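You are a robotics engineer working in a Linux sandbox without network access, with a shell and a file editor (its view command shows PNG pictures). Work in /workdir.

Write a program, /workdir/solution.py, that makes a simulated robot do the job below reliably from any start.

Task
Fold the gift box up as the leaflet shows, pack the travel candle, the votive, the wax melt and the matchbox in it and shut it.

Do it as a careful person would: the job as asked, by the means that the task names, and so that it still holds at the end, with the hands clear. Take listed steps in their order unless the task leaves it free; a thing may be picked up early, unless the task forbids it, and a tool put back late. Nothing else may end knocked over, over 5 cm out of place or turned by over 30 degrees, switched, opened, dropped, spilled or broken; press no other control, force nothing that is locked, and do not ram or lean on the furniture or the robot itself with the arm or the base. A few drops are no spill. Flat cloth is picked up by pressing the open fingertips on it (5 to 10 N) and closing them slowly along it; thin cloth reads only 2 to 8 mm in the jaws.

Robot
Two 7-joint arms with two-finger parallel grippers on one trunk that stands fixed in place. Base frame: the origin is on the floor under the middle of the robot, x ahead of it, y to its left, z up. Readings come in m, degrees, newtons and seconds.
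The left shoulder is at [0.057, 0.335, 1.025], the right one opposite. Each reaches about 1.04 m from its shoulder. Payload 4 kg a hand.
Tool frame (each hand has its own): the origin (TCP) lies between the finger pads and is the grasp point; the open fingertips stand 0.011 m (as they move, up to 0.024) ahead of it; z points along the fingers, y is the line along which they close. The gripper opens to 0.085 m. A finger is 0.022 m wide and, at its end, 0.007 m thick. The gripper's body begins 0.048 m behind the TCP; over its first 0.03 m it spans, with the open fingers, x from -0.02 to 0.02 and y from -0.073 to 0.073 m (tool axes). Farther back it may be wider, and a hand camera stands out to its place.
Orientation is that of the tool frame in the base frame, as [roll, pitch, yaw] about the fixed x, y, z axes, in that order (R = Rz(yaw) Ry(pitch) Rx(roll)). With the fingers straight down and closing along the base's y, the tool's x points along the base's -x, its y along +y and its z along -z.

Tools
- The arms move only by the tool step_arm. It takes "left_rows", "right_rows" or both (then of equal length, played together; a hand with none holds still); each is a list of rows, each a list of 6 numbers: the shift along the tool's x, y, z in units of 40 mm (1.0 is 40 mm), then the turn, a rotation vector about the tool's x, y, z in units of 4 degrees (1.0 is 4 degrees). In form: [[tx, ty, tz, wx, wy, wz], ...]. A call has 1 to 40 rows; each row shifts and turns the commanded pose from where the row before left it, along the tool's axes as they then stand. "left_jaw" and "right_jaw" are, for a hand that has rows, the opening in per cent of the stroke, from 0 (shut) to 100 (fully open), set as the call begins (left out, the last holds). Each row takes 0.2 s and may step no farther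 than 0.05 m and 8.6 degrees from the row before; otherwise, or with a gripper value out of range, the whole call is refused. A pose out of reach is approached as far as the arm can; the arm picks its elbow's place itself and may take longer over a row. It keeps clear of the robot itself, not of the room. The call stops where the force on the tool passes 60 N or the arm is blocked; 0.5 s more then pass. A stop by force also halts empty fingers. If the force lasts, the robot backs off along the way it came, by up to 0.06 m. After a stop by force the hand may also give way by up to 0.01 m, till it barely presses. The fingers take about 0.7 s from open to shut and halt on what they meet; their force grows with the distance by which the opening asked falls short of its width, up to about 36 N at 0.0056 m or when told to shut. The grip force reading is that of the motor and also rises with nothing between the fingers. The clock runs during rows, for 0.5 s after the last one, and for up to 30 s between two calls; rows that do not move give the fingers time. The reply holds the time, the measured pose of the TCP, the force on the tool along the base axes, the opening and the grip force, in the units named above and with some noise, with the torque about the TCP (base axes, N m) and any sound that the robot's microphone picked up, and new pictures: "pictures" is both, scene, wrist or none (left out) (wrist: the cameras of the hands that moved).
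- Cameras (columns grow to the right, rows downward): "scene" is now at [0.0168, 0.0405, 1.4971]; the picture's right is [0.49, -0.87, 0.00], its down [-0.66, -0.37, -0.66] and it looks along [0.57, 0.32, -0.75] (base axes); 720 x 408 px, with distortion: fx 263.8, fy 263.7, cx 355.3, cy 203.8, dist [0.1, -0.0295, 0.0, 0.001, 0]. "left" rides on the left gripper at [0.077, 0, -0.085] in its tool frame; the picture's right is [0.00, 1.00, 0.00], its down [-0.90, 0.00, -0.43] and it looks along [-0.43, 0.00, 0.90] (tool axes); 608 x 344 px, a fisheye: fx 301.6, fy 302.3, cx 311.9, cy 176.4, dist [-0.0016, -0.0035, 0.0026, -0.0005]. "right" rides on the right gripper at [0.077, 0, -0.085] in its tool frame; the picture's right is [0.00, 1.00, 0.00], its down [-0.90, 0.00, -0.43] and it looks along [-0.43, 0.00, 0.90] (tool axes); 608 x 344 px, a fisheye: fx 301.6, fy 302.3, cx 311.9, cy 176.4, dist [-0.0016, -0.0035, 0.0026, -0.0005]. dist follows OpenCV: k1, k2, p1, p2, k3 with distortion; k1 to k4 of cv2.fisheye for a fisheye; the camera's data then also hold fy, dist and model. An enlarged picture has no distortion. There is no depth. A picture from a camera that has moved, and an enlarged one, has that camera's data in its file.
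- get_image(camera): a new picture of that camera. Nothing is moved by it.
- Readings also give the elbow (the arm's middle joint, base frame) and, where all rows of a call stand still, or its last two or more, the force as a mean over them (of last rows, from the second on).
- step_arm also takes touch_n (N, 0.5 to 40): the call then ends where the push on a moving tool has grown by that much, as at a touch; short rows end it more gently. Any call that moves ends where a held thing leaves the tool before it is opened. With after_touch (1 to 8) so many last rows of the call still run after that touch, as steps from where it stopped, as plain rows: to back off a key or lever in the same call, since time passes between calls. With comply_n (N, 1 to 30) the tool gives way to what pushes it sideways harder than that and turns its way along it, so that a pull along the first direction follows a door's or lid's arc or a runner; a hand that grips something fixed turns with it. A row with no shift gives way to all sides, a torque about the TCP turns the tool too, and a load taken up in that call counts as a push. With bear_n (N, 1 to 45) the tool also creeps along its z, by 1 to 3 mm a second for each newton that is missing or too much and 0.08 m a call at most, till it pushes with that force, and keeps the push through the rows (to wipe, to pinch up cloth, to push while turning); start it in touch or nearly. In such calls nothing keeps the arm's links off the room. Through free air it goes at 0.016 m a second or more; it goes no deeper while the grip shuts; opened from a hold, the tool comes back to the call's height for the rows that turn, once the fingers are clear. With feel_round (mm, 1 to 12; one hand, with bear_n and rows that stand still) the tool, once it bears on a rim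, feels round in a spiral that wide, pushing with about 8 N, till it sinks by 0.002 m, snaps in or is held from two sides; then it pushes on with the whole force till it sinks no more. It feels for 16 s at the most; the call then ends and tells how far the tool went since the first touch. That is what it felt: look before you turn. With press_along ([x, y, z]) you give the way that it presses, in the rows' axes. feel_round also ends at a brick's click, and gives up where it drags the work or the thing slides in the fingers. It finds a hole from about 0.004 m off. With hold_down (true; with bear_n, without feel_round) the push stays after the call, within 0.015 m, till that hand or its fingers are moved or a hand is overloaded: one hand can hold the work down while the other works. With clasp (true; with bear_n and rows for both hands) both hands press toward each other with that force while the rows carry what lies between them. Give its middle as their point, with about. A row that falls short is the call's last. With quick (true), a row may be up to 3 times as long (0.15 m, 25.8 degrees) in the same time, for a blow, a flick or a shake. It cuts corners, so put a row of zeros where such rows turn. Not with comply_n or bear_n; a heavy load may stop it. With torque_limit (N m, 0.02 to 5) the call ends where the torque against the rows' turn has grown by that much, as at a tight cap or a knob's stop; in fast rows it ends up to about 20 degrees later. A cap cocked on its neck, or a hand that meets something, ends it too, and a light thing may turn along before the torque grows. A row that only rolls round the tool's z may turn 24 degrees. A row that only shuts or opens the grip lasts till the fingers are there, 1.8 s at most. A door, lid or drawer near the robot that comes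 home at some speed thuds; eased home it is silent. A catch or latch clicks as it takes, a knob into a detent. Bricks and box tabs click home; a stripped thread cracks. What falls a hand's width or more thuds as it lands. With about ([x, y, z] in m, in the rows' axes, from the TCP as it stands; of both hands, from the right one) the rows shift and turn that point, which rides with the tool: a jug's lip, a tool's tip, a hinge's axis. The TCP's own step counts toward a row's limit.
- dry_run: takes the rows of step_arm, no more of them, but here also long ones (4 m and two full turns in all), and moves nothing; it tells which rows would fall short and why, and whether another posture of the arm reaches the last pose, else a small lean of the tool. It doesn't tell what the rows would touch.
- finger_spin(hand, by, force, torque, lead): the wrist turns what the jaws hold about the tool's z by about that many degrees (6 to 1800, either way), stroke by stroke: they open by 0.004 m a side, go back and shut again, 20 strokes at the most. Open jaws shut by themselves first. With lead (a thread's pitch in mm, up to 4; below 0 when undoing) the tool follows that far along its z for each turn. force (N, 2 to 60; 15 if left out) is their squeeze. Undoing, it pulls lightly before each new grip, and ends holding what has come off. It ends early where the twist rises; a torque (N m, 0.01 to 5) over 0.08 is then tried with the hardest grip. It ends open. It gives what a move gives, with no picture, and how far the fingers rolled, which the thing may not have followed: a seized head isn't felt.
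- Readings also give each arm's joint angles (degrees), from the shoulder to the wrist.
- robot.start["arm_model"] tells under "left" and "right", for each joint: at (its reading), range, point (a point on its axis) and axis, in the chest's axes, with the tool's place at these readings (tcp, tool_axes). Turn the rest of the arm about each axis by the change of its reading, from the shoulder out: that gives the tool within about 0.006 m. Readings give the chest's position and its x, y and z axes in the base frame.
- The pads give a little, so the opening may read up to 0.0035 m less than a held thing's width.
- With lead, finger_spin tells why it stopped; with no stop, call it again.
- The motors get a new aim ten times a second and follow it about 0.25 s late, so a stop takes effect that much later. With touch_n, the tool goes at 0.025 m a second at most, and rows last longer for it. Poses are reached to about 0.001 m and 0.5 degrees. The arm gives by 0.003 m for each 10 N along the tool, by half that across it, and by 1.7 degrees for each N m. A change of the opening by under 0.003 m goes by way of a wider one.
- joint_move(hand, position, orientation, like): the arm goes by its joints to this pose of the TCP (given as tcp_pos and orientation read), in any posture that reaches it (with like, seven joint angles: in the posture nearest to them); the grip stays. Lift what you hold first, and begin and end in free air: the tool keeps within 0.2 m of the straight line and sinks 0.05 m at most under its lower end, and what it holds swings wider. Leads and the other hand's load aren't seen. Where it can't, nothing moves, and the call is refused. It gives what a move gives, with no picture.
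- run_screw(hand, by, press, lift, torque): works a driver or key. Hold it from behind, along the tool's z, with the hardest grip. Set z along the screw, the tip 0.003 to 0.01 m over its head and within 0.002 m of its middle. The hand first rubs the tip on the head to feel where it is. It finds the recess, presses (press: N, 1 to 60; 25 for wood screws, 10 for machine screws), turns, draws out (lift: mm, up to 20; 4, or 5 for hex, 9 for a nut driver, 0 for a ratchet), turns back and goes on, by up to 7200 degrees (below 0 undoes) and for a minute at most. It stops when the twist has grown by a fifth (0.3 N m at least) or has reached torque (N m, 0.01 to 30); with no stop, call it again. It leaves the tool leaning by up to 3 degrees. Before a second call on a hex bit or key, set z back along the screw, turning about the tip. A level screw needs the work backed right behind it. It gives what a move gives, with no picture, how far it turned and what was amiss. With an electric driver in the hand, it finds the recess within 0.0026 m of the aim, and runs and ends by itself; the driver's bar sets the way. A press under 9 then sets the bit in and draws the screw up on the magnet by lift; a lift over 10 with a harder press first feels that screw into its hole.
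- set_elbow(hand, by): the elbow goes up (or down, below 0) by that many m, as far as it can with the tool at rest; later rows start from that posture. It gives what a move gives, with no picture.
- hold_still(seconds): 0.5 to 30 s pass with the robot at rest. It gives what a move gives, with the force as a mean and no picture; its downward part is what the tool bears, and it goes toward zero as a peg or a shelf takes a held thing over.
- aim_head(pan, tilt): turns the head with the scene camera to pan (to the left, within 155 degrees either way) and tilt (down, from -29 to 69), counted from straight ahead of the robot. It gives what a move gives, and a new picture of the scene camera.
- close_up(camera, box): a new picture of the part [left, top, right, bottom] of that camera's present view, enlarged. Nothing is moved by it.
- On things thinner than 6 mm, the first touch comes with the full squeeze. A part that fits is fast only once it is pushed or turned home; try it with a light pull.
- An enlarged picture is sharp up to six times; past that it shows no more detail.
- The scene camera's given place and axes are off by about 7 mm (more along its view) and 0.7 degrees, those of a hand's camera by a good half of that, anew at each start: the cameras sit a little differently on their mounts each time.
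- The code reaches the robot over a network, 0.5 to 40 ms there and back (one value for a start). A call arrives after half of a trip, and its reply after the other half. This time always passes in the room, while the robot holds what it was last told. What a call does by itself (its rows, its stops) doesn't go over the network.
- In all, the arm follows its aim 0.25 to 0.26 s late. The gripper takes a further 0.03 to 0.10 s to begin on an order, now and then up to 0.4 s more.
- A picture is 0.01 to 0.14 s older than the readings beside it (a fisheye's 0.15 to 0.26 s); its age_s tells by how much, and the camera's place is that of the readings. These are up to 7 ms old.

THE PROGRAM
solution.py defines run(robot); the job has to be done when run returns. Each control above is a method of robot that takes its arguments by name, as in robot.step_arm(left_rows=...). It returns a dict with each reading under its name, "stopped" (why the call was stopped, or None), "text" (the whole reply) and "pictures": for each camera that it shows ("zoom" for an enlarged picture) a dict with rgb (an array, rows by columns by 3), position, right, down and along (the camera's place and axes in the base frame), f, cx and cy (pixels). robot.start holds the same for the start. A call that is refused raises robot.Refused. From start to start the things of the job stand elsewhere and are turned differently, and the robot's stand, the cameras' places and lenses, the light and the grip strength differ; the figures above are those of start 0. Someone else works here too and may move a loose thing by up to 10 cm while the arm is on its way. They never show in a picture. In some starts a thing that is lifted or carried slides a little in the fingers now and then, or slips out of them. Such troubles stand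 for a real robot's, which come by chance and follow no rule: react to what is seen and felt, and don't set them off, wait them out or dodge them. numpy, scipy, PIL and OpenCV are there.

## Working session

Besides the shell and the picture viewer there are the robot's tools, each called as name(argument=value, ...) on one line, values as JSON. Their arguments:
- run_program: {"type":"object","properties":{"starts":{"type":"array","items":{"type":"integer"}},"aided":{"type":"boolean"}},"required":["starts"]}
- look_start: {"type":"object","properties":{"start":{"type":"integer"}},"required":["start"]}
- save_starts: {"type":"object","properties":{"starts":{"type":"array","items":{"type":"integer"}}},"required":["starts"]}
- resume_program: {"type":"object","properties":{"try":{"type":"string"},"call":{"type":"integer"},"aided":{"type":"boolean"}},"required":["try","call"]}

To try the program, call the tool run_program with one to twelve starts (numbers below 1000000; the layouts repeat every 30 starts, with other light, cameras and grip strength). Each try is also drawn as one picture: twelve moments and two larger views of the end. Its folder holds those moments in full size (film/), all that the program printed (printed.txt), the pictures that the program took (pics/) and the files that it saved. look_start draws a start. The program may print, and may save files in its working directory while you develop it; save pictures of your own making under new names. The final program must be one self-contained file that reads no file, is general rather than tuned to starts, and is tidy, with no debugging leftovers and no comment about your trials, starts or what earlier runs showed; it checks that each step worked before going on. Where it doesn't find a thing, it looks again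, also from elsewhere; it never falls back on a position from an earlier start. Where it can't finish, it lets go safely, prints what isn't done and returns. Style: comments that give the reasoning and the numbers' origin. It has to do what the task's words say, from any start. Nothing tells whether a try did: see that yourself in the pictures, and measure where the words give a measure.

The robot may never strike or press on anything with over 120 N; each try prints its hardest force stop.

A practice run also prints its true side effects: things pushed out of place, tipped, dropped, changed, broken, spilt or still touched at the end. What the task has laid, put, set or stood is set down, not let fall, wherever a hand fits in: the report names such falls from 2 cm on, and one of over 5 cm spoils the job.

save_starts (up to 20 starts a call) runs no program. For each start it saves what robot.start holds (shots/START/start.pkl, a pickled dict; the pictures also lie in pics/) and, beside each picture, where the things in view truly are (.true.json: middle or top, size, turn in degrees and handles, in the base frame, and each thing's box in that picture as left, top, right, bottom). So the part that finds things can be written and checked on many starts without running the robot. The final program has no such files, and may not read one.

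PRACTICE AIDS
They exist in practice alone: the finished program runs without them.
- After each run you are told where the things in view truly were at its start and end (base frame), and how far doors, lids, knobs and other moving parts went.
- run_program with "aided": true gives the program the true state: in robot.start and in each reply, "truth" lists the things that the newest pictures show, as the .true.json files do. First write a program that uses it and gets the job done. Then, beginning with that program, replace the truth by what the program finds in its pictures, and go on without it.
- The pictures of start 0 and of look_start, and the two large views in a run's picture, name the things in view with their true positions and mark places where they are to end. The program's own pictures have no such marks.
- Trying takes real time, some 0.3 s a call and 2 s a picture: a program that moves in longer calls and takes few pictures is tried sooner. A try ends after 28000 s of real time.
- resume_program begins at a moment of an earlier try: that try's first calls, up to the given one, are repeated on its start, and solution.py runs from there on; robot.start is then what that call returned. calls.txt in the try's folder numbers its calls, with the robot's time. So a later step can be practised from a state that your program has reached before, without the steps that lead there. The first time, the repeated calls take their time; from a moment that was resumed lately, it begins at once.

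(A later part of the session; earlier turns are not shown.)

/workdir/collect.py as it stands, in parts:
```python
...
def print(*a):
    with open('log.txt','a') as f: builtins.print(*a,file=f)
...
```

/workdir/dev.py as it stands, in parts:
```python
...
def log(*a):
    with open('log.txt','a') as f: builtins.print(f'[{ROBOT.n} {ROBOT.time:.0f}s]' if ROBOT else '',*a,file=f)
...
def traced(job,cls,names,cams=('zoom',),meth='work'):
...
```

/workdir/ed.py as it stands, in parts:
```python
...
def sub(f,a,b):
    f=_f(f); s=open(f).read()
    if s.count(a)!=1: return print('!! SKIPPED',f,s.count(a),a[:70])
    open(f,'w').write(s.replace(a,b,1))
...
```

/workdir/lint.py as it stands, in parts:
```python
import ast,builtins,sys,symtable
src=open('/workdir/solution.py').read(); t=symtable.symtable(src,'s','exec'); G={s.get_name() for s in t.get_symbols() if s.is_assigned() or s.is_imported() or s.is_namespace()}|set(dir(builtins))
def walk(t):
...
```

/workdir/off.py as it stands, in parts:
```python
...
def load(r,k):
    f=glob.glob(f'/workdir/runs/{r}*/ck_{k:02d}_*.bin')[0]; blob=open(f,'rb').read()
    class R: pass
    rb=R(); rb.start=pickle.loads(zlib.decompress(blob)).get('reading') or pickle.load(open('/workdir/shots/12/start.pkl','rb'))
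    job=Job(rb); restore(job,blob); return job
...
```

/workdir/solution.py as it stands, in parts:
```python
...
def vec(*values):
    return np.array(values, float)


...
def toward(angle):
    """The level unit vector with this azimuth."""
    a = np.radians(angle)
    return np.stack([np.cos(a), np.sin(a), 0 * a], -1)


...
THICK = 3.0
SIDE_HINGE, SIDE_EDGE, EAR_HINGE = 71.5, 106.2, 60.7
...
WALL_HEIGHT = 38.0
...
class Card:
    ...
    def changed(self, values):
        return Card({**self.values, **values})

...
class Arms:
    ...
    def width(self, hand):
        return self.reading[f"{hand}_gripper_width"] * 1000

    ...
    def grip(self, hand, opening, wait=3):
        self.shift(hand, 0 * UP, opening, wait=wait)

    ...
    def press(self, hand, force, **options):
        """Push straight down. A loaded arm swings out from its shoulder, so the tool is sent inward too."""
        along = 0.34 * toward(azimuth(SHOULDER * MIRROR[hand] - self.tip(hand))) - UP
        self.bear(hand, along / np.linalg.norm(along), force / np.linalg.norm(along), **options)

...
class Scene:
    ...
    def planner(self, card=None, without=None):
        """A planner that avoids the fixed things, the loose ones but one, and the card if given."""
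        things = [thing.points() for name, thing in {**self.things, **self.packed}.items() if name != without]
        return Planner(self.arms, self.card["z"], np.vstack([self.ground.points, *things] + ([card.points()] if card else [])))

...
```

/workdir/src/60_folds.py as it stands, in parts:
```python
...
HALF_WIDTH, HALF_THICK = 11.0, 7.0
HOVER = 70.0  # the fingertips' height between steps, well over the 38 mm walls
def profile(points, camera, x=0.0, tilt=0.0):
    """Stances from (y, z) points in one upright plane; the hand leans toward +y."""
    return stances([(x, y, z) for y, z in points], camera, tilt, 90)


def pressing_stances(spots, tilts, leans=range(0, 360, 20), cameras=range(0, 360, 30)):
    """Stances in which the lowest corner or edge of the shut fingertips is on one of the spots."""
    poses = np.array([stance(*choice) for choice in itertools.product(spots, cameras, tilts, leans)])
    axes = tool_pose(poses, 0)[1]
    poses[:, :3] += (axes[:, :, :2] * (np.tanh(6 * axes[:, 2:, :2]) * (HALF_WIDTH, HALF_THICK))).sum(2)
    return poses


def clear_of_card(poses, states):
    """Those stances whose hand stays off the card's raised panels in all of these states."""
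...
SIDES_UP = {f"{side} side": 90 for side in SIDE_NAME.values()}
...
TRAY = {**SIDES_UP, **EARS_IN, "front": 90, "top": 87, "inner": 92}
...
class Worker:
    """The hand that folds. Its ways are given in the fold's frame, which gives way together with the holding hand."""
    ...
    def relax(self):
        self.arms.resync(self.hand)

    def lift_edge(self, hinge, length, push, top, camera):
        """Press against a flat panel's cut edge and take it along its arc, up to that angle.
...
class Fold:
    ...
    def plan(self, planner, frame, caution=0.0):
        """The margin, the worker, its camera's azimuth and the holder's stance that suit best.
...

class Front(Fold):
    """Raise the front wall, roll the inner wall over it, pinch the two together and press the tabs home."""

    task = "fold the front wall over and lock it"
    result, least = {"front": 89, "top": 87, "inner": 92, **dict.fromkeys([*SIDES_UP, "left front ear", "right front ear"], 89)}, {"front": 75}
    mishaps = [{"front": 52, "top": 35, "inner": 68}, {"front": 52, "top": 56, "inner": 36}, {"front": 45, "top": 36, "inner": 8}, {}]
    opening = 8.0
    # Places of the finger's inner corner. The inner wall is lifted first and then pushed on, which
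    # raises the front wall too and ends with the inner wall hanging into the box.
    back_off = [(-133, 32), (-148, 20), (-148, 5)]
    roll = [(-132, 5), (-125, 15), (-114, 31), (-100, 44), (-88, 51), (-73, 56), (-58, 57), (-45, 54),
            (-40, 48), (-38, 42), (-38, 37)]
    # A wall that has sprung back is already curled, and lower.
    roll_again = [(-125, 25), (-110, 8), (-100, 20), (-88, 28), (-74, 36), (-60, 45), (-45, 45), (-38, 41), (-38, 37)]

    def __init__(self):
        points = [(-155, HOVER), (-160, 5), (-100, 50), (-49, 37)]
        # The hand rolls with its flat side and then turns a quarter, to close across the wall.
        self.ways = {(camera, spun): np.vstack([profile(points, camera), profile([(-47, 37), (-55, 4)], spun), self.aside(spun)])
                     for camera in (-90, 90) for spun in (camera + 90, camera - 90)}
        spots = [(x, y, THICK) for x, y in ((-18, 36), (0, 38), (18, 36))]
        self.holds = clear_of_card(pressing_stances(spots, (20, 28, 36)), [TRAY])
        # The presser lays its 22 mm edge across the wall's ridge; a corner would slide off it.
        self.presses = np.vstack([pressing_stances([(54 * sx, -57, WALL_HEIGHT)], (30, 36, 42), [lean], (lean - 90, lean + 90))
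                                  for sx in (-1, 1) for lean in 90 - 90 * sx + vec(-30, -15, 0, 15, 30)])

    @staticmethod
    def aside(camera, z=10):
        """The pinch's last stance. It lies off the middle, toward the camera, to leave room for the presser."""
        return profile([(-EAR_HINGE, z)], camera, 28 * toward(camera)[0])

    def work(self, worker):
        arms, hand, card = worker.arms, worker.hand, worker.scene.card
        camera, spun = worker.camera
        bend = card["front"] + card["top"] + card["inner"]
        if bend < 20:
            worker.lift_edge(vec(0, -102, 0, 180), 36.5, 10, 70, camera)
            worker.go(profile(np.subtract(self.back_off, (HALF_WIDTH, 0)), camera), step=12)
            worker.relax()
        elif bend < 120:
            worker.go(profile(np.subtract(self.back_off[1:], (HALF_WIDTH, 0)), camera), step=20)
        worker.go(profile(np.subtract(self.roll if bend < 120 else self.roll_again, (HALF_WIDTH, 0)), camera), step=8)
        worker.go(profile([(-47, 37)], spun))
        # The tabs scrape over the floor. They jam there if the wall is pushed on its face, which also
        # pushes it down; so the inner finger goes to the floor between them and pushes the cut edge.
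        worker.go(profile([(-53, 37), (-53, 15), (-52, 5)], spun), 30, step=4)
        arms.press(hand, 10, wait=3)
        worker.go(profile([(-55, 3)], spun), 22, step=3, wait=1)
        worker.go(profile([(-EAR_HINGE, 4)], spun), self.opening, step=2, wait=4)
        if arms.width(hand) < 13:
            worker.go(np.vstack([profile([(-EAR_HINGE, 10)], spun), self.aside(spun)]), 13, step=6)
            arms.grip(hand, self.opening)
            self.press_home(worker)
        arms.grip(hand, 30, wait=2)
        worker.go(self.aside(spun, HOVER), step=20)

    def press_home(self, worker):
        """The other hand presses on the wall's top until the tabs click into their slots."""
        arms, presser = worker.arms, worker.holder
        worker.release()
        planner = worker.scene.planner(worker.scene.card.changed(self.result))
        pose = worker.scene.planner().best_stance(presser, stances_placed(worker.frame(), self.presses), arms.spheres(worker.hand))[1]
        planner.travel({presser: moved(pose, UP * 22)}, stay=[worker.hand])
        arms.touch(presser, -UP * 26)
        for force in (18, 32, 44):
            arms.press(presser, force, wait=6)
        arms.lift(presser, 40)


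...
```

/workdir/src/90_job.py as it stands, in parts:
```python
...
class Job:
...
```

```bash
cd /workdir && ./F 66 63 61 | cut -c1-140; python3 -c "import mujoco" ; cat start0/pics/000_scene.json | head -c 600
```

```text
/workdir/runs/071_start66
hold 0.8s worker left cam (90, 180 margin 6 holder [8.1 29.9 8] [-35.5 4.5 213] [0.6 -0.7 19.5]
split:2259 L[1.3 -153.4 4.8]F[-0 -0 -0] R[8 29.6 7.7]F[-2 0 26] w0.0,0.0 g22 b0 f0 t-0 i-0 LS82 RS84 LFE91 RFE93
split:2259 L[-0.2 -151.2 3.9]F[-0 1 -1] R[8.1 29.3 7.7]F[-0 2 27] w0.0,0.0 g22 b0 f1 t25 i2 LS82 RS84 LFE91 RFE93
split:2257 L[-0.9 -125.9 29.9]F[-0 -2 -1] R[8.1 29.3 7.7]F[-0 2 27] w0.0,0.0 g21 b0 f13 t47 i8 LS82 RS84 LFE91 RFE93
split:2257 L[-0.4 -98.1 50.7]F[1 -3 1] R[8 29.3 7.7]F[-1 2 27] w0.0,0.0 g21 b0 f43 t48 i9 LS82 RS83 LFE91 RFE93
split:2257 L[-0.6 -67 56.3]F[-2 -2 2] R[8.1 29.4 7.7]F[-1 2 27] w0.0,0.0 g22 b0 f78 t45 i8 LS82 RS83 LFE91 RFE93
split:2257 L[0.1 -50.7 47.7]F[1 -2 3] R[8.2 29.3 7.7]F[-0 2 28] w0.0,0.0 g22 b0 f92 t58 i10 LS82 RS83 LFE100 RFE102
split:2259 L[-0.1 -48 40.1]F[1 -2 6] R[8.2 29.3 7.7]F[-1 3 27] w0.0,0.0 g21 b0 f92 t71 i16 LS83 RS83 LFE104 RFE104
split:2259 L[-0.4 -46 40.1]F[-1 0 7] R[8.1 29.2 7.7]F[-1 1 28] w0.0,0.0 g22 b0 f91 t71 i15 LS83 RS83 LFE103 RFE103
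split:2259 L[-0.2 -51.4 13.1]F[6 -1 17] R[7.4 29.4 7.7]F[-1 1 26] w36.3,0.0 g14 b0 f89 t60 i101 LS85 RS84 LFE90 RFE90
STOP stopped in row 4 (left hand: the held thing left the tool; 
press:776 L[-0.8 -54.5 6.9]F[-1 -5 6] R[6.9 29.4 7.8]F[-2 2 27] w34.9,0.0 g12 b0 f83 t21 i59 LS84 RS85 LFE91 RFE90
press:776 L[-0.8 -54.5 6.9]F[-1 -5 6] R[6.9 29.4 7.8]F[-2 2 27] w34.9,0.0 g12 b0 f85 t22 i55 LS84 RS85 LFE91 RFE90
split:2259 L[-0.6 -56 6.1]F[3 -5 12] R[6.9 29.4 7.8]F[-2 1 27] w31.7,0.0 g14 b0 f84 t14 i62 LS84 RS85 LFE91 RFE90
split:2259 L[-1 -60.6 5.4]F[2 -4 8] R[7 29.4 7.8]F[-2 2 27] w30.7,0.0 g13 b0 f77 t16 i67 LS84 RS85 LFE91 RFE90
work:1292 L[-0.7 -60.7 5.8]F[-1 -1 -0] R[7 29.4 7.8]F[-2 2 27] w31.6,0.0 g3 b0 f71 t30 i54 LS84 RS85 LFE91 RFE90
STOP stopped in row 3 (left hand: the held thing left the tool; 
split:2259 L[-27.1 -62.1 69.4]F[0 0 0] R[6.9 28.8 7.8]F[-2 2 27] w30.0,0.0 g0 b0 f52 t29 i41 LS84 RS83 LFE91 RFE90
split:2259 L[-27.1 -62.1 69.4]F[0 0 0] R[6.9 28.8 7.8]F[-2 2 27] w30.0,0.0 g0 b0 f52 t29 i41 LS84 RS83 LFE91 RFE90
look3 0.88 at [523 208 152] err [-0.8 2] 0.5 f54/51 t55/29 i36/41 LS83 LFE91  RS85/82 RFE91 
FAILED Failed('one try only' once:2263 < fold_next:2091 < attempt:2100 < run:2220
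/workdir/runs/071_start63
hold 0.9s worker left cam (-90, -180 margin 16 holder [12.4 27.6 7.4] [3.3 -35.7 45.1] [1.5 0.5 21.1]
split:2259 L[2.4 -155.7 5.7]F[1 -0 -1] R[14.5 26.1 6.9]F[-2 -0 28] w0.1,0.0 g18 b0 f0 t-0 i-0 LS85 RS81 LFE91 RFE91
split:2259 L[2.3 -153.9 4.2]F[1 -0 -0] R[14.4 26 6.9]F[-0 3 28] w0.1,0.0 g18 b0 f1 t27 i3 LS85 RS81 LFE91 RFE91
split:2257 L[1.8 -125.1 29.2]F[1 -3 0] R[14.4 26 6.9]F[-1 3 29] w0.1,0.0 g14 b0 f12 t50 i8 LS85 RS81 LFE91 RFE91
split:2257 L[1.8 -99 50.2]F[1 -3 1] R[14.4 26 6.9]F[-1 2 28] w0.1,0.0 g14 b0 f40 t53 i9 LS85 RS81 LFE91 RFE91
split:2257 L[1.6 -68.3 55.9]F[-0 -1 2] R[14.4 26 6.9]F[-1 2 28] w0.1,0.0 g14 b0 f74 t50 i9 LS85 RS81 LFE91 RFE91
split:2257 L[1.6 -50.2 47.9]F[0 -2 4] R[14.5 25.9 6.9]F[-0 3 28] w0.1,0.0 g14 b0 f91 t58 i10 LS85 RS82 LFE96 RFE98
split:2259 L[1.5 -47.4 39.3]F[1 -3 7] R[14.5 25.9 6.9]F[-1 2 28] w0.1,0.0 g14 b0 f92 t73 i15 LS84 RS84 LFE105 RFE103
split:2259 L[0.6 -43.6 39.2]F[-2 1 6] R[14.5 25.8 6.9]F[-1 2 28] w0.1,0.0 g14 b0 f87 t80 i13 LS85 RS85 LFE98 RFE97
split:2259 L[0.1 -48.4 9.5]F[-1 1 9] R[14.5 25.8 6.9]F[-1 2 29] w38.5,0.0 g2 b0 f91 t97 i45 LS91 RS91 LFE94 RFE94
press:776 L[0.1 -48.5 9.4]F[-1 1 9] R[14.5 25.8 6.9]F[-1 2 28] w38.5,0.0 g2 b0 f91 t97 i45 LS91 RS91 LFE93 RFE93
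split:2259 L[0.1 -51.1 3.8]F[-2 6 8] R[14.5 25.7 7]F[-1 2 28] w36.4,0.0 g3 b0 f91 t97 i55 LS91 RS91 LFE90 RFE90
split:2259 L[-0.2 -52.4 3.6]F[-3 11 5] R[14.9 26.2 7]F[-1 0 28] w36.0,0.0 g2 b0 f88 t97 i58 LS91 RS91 LFE89 RFE89
work:1292 L[-0.1 -46.4 9.1]F[1 3 6] R[15 26 7]F[-1 0 28] w37.1,0.0 g1 b0 f87 t97 i42 LS91 RS91 LFE89 RFE89
STOP stopped in row 4 (left hand: the held thing left the tool; 
split:2259 L[-25.7 -55.7 67.6]F[-1 0 0] R[15 28.1 7.2]F[-2 -5 27] w30.4,0.0 g0 b0 f52 t57 i29 LS85 RS85 LFE91 RFE91
split:2259 L[-25.7 -55.7 67.6]F[-1 0 0] R[15 28.1 7.2]F[-2 -5 27] w30.4,0.0 g0 b0 f52 t57 i29 LS85 RS85 LFE91 RFE91
look3 0.89 at [470 51 195] err [-2.3 1.2] -0.0 f54 t59 i35/29 LS80/85 LFE94/91  RS90/85 RFE91 
FAILED Failed('one try only' once:2263 < fold_next:2091 < attempt:2100 < run:2220
/workdir/runs/071_start61
hold 5.3s worker left cam (-90, -180 margin 16 holder [0.7 25.7 6.9] [11.7 -25.4 -104.9] [-0.4 0.3 21.6]
split:2259 L[2 -156.8 4.4]F[0 1 1] R[2.1 24 6.6]F[1 -1 29] w0.0,0.0 g20 b0 f0 t-0 i-0 LS86 RS83 LFE92 RFE91
split:2259 L[1.2 -153.4 3.5]F[0 1 0] R[1.7 23.5 6.3]F[-0 1 29] w0.0,0.0 g19 b0 f1 t25 i5 LS86 RS83 LFE92 RFE91
split:2257 L[0.2 -126.2 30.3]F[2 -3 -1] R[1.6 23.5 6.3]F[1 1 29] w0.0,0.0 g15 b0 f12 t46 i11 LS86 RS83 LFE92 RFE91
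split:2257 L[0.2 -99.1 51.5]F[-0 -3 1] R[1.6 23.5 6.3]F[1 -0 28] w0.0,0.0 g15 b0 f41 t48 i11 LS86 RS83 LFE92 RFE91
split:2257 L[0.2 -69.1 57.5]F[-0 -2 2] R[1.6 23.5 6.3]F[1 2 29] w0.0,0.0 g16 b0 f74 t46 i10 LS86 RS83 LFE92 RFE91
split:2257 L[0.1 -50.7 49.3]F[-0 -0 5] R[1.6 23.5 6.3]F[0 2 28] w0.0,0.0 g15 b0 f91 t54 i12 LS86 RS83 LFE92 RFE95
split:2259 L[0.1 -47.7 39.9]F[0 -1 4] R[1.6 23.5 6.3]F[0 2 29] w0.0,0.0 g15 b0 f91 t73 i15 LS86 RS85 LFE94 RFE98
split:2259 L[-0.4 -45.7 39.5]F[-0 -1 5] R[1.6 23.5 6.3]F[1 1 30] w0.0,0.0 g16 b0 f88 t79 i12 LS87 RS86 LFE91 RFE94
split:2259 L[-0.3 -50.3 7]F[-1 1 4] R[1.6 23.5 6.3]F[1 1 30] w30.6,0.0 g2 b0 f91 t98 i41 LS91 RS91 LFE93 RFE94
press:776 L[0.1 -50.9 2.3]F[-1 3 4] R[1.6 23.5 6.3]F[1 1 29] w30.6,0.0 g2 b0 f90 t98 i42 LS91 RS91 LFE92 RFE92
split:2259 L[0.2 -52 2.1]F[-4 6 6] R[1.6 23.4 6.3]F[-0 -0 29] w28.8,0.0 g15 b0 f88 t97 i48 LS90 RS91 LFE89 RFE89
split:2259 L[0.4 -59.3 2.7]F[-1 4 6] R[1.9 24.2 6.3]F[1 1 29] w12.2,0.0 g10 b0 f89 t71 i105 LS87 RS88 LFE89 RFE89
split:2259 L[-21.3 -61.3 5.4]F[2 4 1] R[1.9 23.3 6.3]F[-1 -0 28] w13.2,0.0 g2 b0 f89 t71 i105 LS87 RS87 LFE89 RFE89
work:1290 L[-21.5 -61.1 5.3]F[2 3 1] R[1.8 23.2 6.3]F[-1 -0 28] w10.4,0.0 g8 b0 f90 t72 i108 LS87 RS87 LFE90 RFE90
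travel:954 L[-22.6 -61.4 5.1]F[0 -1 0] R[52.1 -53.7 65.9]F[0 1 -0] w9.4,0.0 g3 b0 f90 t77 i103 LS88 RS88 LFE89 RFE89
press_home:1302 L[-22.7 -61.4 5.1]F[0 -1 1] R[51.1 -54.7 42]F[0 1 1] w9.4,0.0 g3 b0 f90 t77 i103 LS88 RS88 LFE89 RFE89
heard: click, click
press:776 L[-22.7 -61.4 5.1]F[-1 -0 -0] R[51 -54.4 41.3]F[0 1 15] w9.4,0.0 g3 b0 f89 t82 i99 LS88 RS88 LFE89 RFE89
press:776 L[-22.6 -61.3 5.1]F[-1 0 -0] R[51.2 -54.5 40.2]F[1 2 30] w9.4,0.0 g3 b0 f90 t92 i89 LS89 RS89 LFE90 RFE90
press:776 L[-22.4 -60.3 5.1]F[-1 -0 -0] R[51.5 -53.1 39.9]F[1 1 42] w9.4,0.0 g3 b0 f90 t95 i86 LS90 RS90 LFE90 RFE90
press_home:1305 L[-22.7 -61.2 5.3]F[-1 0 -0] R[60.1 -49.4 50.8]F[-1 -0 0] w9.4,0.0 g3 b0 f89 t95 i86 LS90 RS90 LFE89 RFE89
press_home:1305 L[-22.7 -61.4 5.2]F[-1 0 1] R[59.3 -48.7 80.4]F[0 -1 -0] w9.4,0.0 g3 b0 f89 t95 i86 LS90 RS90 LFE89 RFE89
work:1292 L[-22.5 -60.4 6]F[-0 0 -0] R[59.6 -47.7 80]F[0 0 0] w30.2,0.0 g0 b0 f89 t93 i86 LS90 RS90 LFE89 RFE89
split:2259 L[-24.1 -62.2 64.1]F[1 -0 -0] R[59.5 -47.7 80]F[0 1 1] w30.2,0.0 g0 b0 f89 t93 i86 LS90 RS90 LFE89 RFE89
look3 0.85 at [481 52 195] err [-1.1 0.9] -0.3 f88 t87/93 i92/86 LS82/90 LFE89  RS89 RFE89 
ALL DONE
{"position": [0.0168, 0.0405, 1.4971], "right": [0.4858, -0.8741, 0.0], "down": [-0.6593, -0.3664, -0.6566], "along": [0.5739, 0.319, -0.7543], "f": 263.8, "cx": 355.3, "cy": 203.8, "fy": 263.7, "dist": [0.1, -0.0295, 0.0, 0.001, 0], "model": "radial", "age_s": 0.128}
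```

```bash
cd /workdir && python3 -c "import mujoco; print(mujoco.__version__)" 2>&1 | tail -1; cat mont.py; cat > t.py <<'E'
import pickle,cv2,numpy as np,re
rows=[]
for s in (63,66,61):
    V=pickle.load(open(f'runs/071_start{s}/views.pkl','rb'))
    L=[v for v in V if v['cam']=='left']
    k=[i for i,v in enumerate(L) if v['truth'].get('gift box inner wall',{}).get('now',0)>35][0]
    ims=[cv2.imdecode(v['pic']['rgb'],1)[:, 150:470, ::-1] for v in L[k-1:k+4]]
    rows.append(np.hstack(ims))
cv2.imwrite('pics/m.png',np.vstack(rows))
E
python3 t.py
```

```text
3.10.0
import sys,glob,os
from PIL import Image, ImageDraw
# usage: mont.py run pattern cols width [first last]
run=max(glob.glob('/workdir/runs/*'),key=os.path.getmtime) if sys.argv[1]=='l' else sorted(glob.glob('/workdir/runs/*_start'+sys.argv[1]))[-1]
pats=sys.argv[2].split(','); cols=int(sys.argv[3]); w=int(sys.argv[4])
fs=sorted(f for p in pats for f in glob.glob(run+'/pics/*'+p+'.png') if not os.path.basename(f).startswith('000'))
if len(sys.argv)>5:
    fs=[f for f in fs if int(sys.argv[5])<=int(os.path.basename(f).split('_')[0])<=int(sys.argv[6])]
h=int(w*0.57); W=Image.new('RGB',(w*cols,h*((len(fs)+cols-1)//cols)))
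for i,f in enumerate(fs):
    m=Image.open(f).convert('RGB'); m.thumbnail((w,h),Image.LANCZOS) if m.width>w else None
    if m.width<w*0.9 and m.height<h*0.9: k=min(w/m.width,h/m.height); m=m.resize((int(m.width*k),int(m.height*k)),Image.LANCZOS)
    ImageDraw.Draw(m).text((4,4),os.path.basename(f)[:-4],fill='yellow'); W.paste(m,(w*(i%cols),h*(i//cols)))
W.save('/workdir/pics/m.png'); print(run,len(fs))
```

View /workdir/pics/m.png

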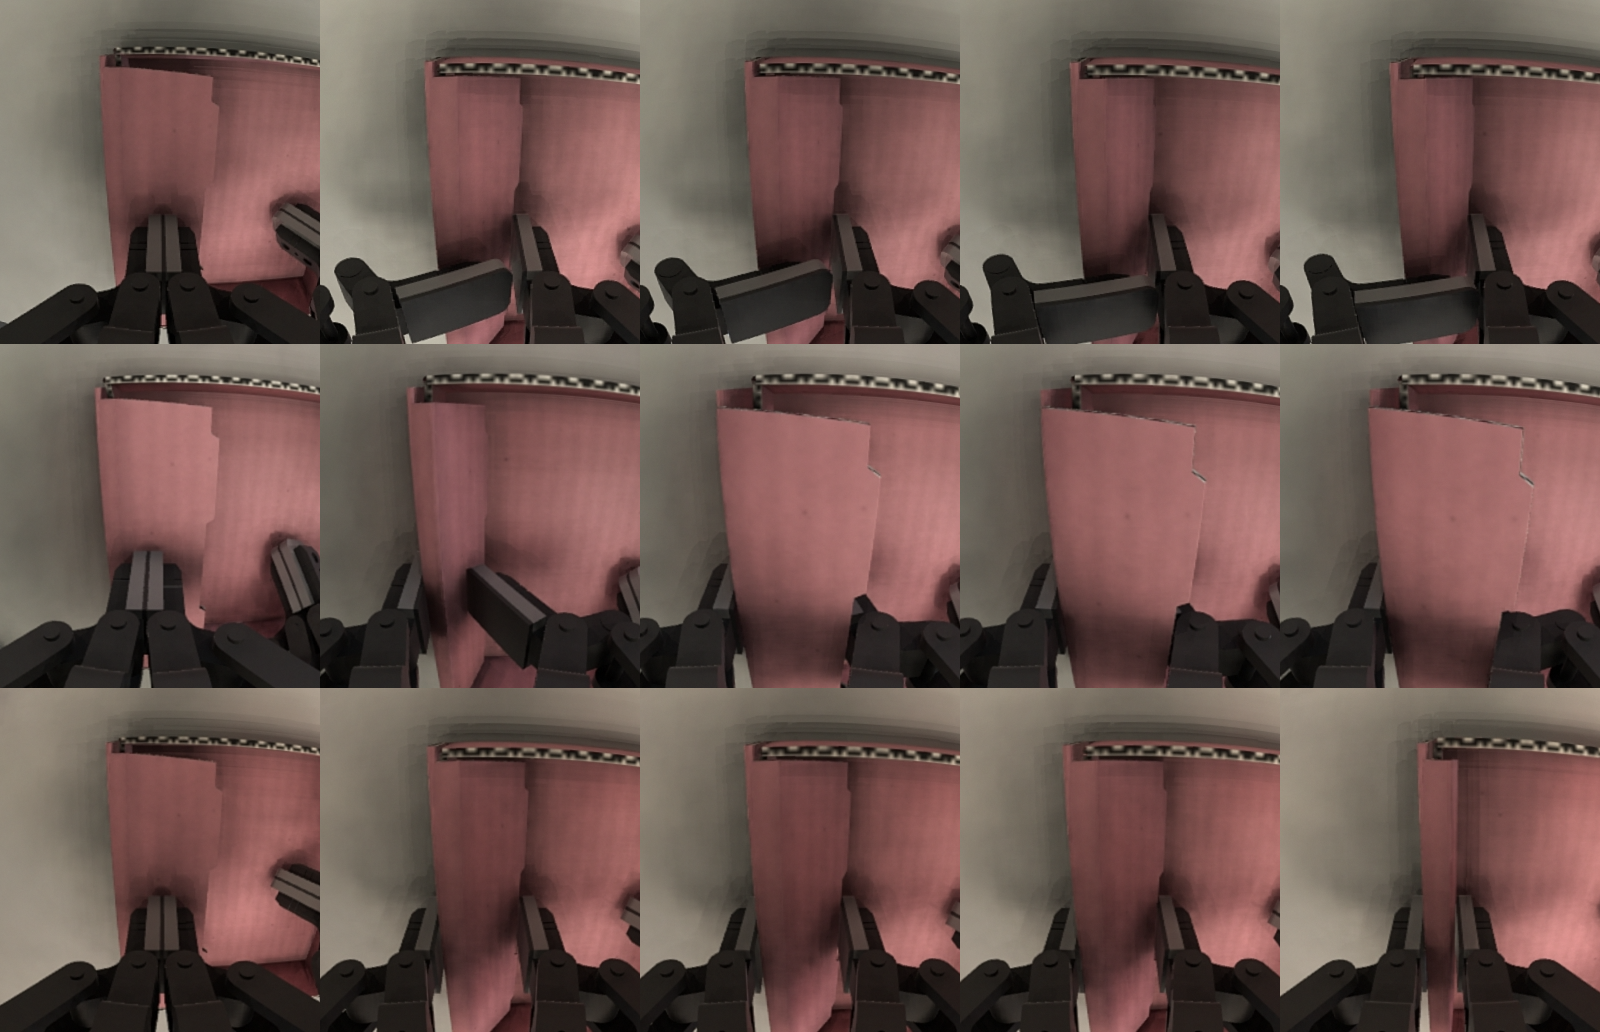

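```bash
cd /workdir && cp src/60_folds.py /tmp/60_old.py && cat ed.py && cat > e.py <<'E'
from ed import *
s=open('src/60_folds.py').read()
a=s.index('class Front(Fold):'); b=s.index('    def press_home(self, worker):')
new='''class Front(Fold):
    """Raise the front wall, roll the inner wall over it, pinch the two together and press the tabs home."""

    task = "fold the front wall over and lock it"
    result, least = {"front": 89, "top": 87, "inner": 92, **dict.fromkeys([*SIDES_UP, "left front ear", "right front ear"], 89)}, {"front": 75}
    mishaps = [{"front": 52, "top": 54, "inner": inner} for inner in (10, 30, 55)] + [{"front": 45, "top": 36, "inner": 8}, {}]
    # Spread out, the two walls span 40 mm. Fingers that are less far apart keep the inner one from springing up.
    opening = 34.0
    # Places of the shut fingers' inner corner. The inner wall is lifted first and then pushed on,
    # which raises the front wall too and creases all three hinges.
    back_off = [(-133, 32), (-148, 20), (-148, 5)]
    roll = [(-132, 5), (-125, 15), (-114, 31), (-100, 44), (-88, 51), (-73, 56), (-58, 57), (-45, 54), (-40, 48), (-38, 42), (-38, 37)]
    unroll = [(-58, 57), (-88, 58), (-118, 62)]
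    # Places of the open hand's outer fingertip, and its lean away from the box. That finger raises the front
    # wall while the inner one turns the inner wall down, slips past its edge and goes on to the floor.
    # An open finger curls up at a few newtons on its back; leaning so, both are loaded on their pads.
    straddle = [(-150, 50, 35), (-108, 33, 35), (-88, 28, 35), (-74, 25, 35), (-66, 23, 35), (-66, 21, 20), (-66, 15, 6), (-67, 5, 0)]

    def __init__(self):
        points = [(-155, HOVER), (-160, 5), (-100, 50), (-49, 37), (-129, 62)]
        # The hand rolls with its flat side and then turns a quarter, to close across the wall.
        self.ways = {(camera, spun): np.vstack([profile(points, camera), self.astride(spun), self.aside(spun)])
                     for camera in (-90, 90) for spun in (camera + 90, camera - 90)}
        spots = [(x, y, THICK) for x, y in ((-18, 36), (0, 38), (18, 36))]
        self.holds = clear_of_card(pressing_stances(spots, (20, 28, 36)), [TRAY])
        # The presser lays its 22 mm edge across the wall's ridge; a corner would slide off it.
        self.presses = np.vstack([pressing_stances([(54 * sx, -57, WALL_HEIGHT)], (30, 36, 42), [lean], (lean - 90, lean + 90))
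                                  for sx in (-1, 1) for lean in 90 - 90 * sx + vec(-30, -15, 0, 15, 30)])

    def astride(self, camera):
        return np.array([stance((0, *vec(y, z) + self.opening / 2 * toward(tilt)[:2]), camera, tilt, -90) for y, z, tilt in self.straddle])

    @staticmethod
    def aside(camera, z=10):
        """The pinch's last stance. It lies off the middle, toward the camera, to leave room for the presser."""
        return profile([(-EAR_HINGE, z)], camera, 28 * toward(camera)[0])

    def work(self, worker):
        arms, hand, card = worker.arms, worker.hand, worker.scene.card
        camera, spun = worker.camera

        def go(corners, **options):
            worker.go(profile(np.subtract(corners, (HALF_WIDTH, 0)), camera), **options)

        if card["front"] + card["top"] + card["inner"] < 20:
            worker.lift_edge(vec(0, -102, 0, 180), 36.5, 10, 70, camera)
            go(self.back_off[:1], step=12)
        if card["front"] < 40:
            go(self.back_off[1:], step=12)
            worker.relax()
            go(self.roll, step=8)
        go(self.unroll if card["front"] < 40 else self.unroll[-1:], step=15)
        worker.relax()
        worker.go(self.astride(spun)[:1], self.opening)
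        worker.go(self.astride(spun)[1:], step=5)
        # The tabs scrape over the floor. They jam there if the wall is pushed on its face, which also
        # pushes it down; so the inner finger goes to the floor between them and pushes the cut edge.
        arms.press(hand, 6, wait=3)
        worker.go(profile([(-55, 3)], spun), 22, step=3, wait=1)
        worker.go(profile([(-EAR_HINGE, 4)], spun), 5, step=2, wait=4)
        if arms.width(hand) < 16:  # the two walls and the ears between them are 10 mm thick
            worker.go(np.vstack([profile([(-EAR_HINGE, 10)], spun), self.aside(spun)]), 13, step=6)
            arms.grip(hand, 8)
            self.press_home(worker)
        arms.grip(hand, self.opening, wait=2)
        worker.go(self.aside(spun, HOVER + 10), step=20)

'''
open('src/60_folds.py','w').write(s[:a]+new+s[b:])
sub('60','''        planner = worker.scene.planner(worker.scene.card.changed(self.result))
        pose =''','''        planner = worker.scene.planner(worker.scene.card.changed(self.result))
        pose =''')
E
python3 e.py; ./B final=1; cat > t.py <<'E'
import numpy as np, types, time
src=open('solution.py').read()
def mod(text):
    m={}; exec(text,m); return m
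new=mod(src)
old=mod(src.replace(open('src/60_folds.py').read().rstrip('\n'),open('/tmp/60_old.py').read().rstrip('\n')))
class A:
    def stance(s,h): return np.array([450,300*(1 if h=='left' else -1),900,0,0,0.])
for fr in [(523,208,152),(470,51,195),(481,52,195),(480,50,165),(480,-50,15),(480,-50,-15),(500,0,180),(500,0,0),(450,100,180),(550,100,150),(525,-150,30),(450,0,-90),(500,0,90)]:
    out=[]
    for m in (old,new):
        p=m['Planner'](A(),740,np.zeros((1,3))); t=time.time(); r=m['Front']().plan(p,np.array([fr[0],fr[1],740,fr[2]],float)); out.append((round(r[0]),r[1],r[2]))
    print(fr,out)
E
python3 t.py
```

```text
import glob
def _f(f): return glob.glob(f'/workdir/src/{f}*.py')[0] if f.isdigit() else '/workdir/'+f
def sub(f,a,b):
    f=_f(f); s=open(f).read()
    if s.count(a)!=1: return print('!! SKIPPED',f,s.count(a),a[:70])
    open(f,'w').write(s.replace(a,b,1))
def cut(f,a,b,new):
    """replace from the start of a up to (not including) b"""
    f=_f(f); s=open(f).read()
    if s.count(a)!=1 or b and b not in s[s.index(a):]: return print('!! SKIPPED',f,s.count(a),a[:70])
    i=s.index(a); j=s.index(b,i) if b else len(s); open(f,'w').write(s[:i]+new+s[j:])
(523, 208, 152) [(16, 'left', (-90, -180)), (16, 'left', (-90, -180))]
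(470, 51, 195) [(16, 'left', (-90, -180)), (11, 'left', (-90, -180))]
(481, 52, 195) [(16, 'left', (-90, -180)), (14, 'left', (-90, -180))]
(480, 50, 165) [(16, 'left', (-90, -180)), (16, 'left', (-90, -180))]
(480, -50, 15) [(16, 'right', (-90, 0)), (16, 'right', (-90, 0))]
(480, -50, -15) [(16, 'right', (-90, 0)), (13, 'right', (-90, 0))]
(500, 0, 180) [(16, 'left', (-90, -180)), (16, 'left', (-90, -180))]
(500, 0, 0) [(16, 'right', (-90, 0)), (16, 'right', (-90, 0))]
(450, 100, 180) [(16, 'left', (-90, -180)), (16, 'left', (-90, -180))]
(550, 100, 150) [(16, 'left', (-90, -180)), (16, 'left', (-90, -180))]
(525, -150, 30) [(16, 'right', (-90, 0)), (16, 'right', (-90, 0))]
(450, 0, -90) [(9, 'right', (90, 0)), (-27, 'left', (-90, 0))]
(500, 0, 90) [(16, 'left', (-90, 0)), (-40, 'left', (-90, 0))]
```

```bash
cd /workdir && cat > x3.py <<'E'
_init=Job.__init__
def __init__(job,robot):
    _init(job,robot)
    traced(job,Front,['front','top','inner','left side','right side'],('left','right'))
    go=Worker.go
    def split(self,way,opening=None,**o):
        if len(way)==len(Front.straddle)-1 and o.get('step')==5:
            for part in (way[:2],way[2:4],way[4:6]): go(self,part,opening,**o)
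            way=way[6:]
        return go(self,way,opening,**o)
    Worker.go=split
    home=Front.press_home; skip=[int(robot.start['left_tcp_pos'][0]*1e4)%2]
    def once(self,worker):
        if skip[0]: skip[0]=0; log('skipping press_home')
        else: home(self,worker)
    Front.press_home=once
Job.__init__=__init__
E
./B until=7 exp=x3.py
```

```text
(no output)
```

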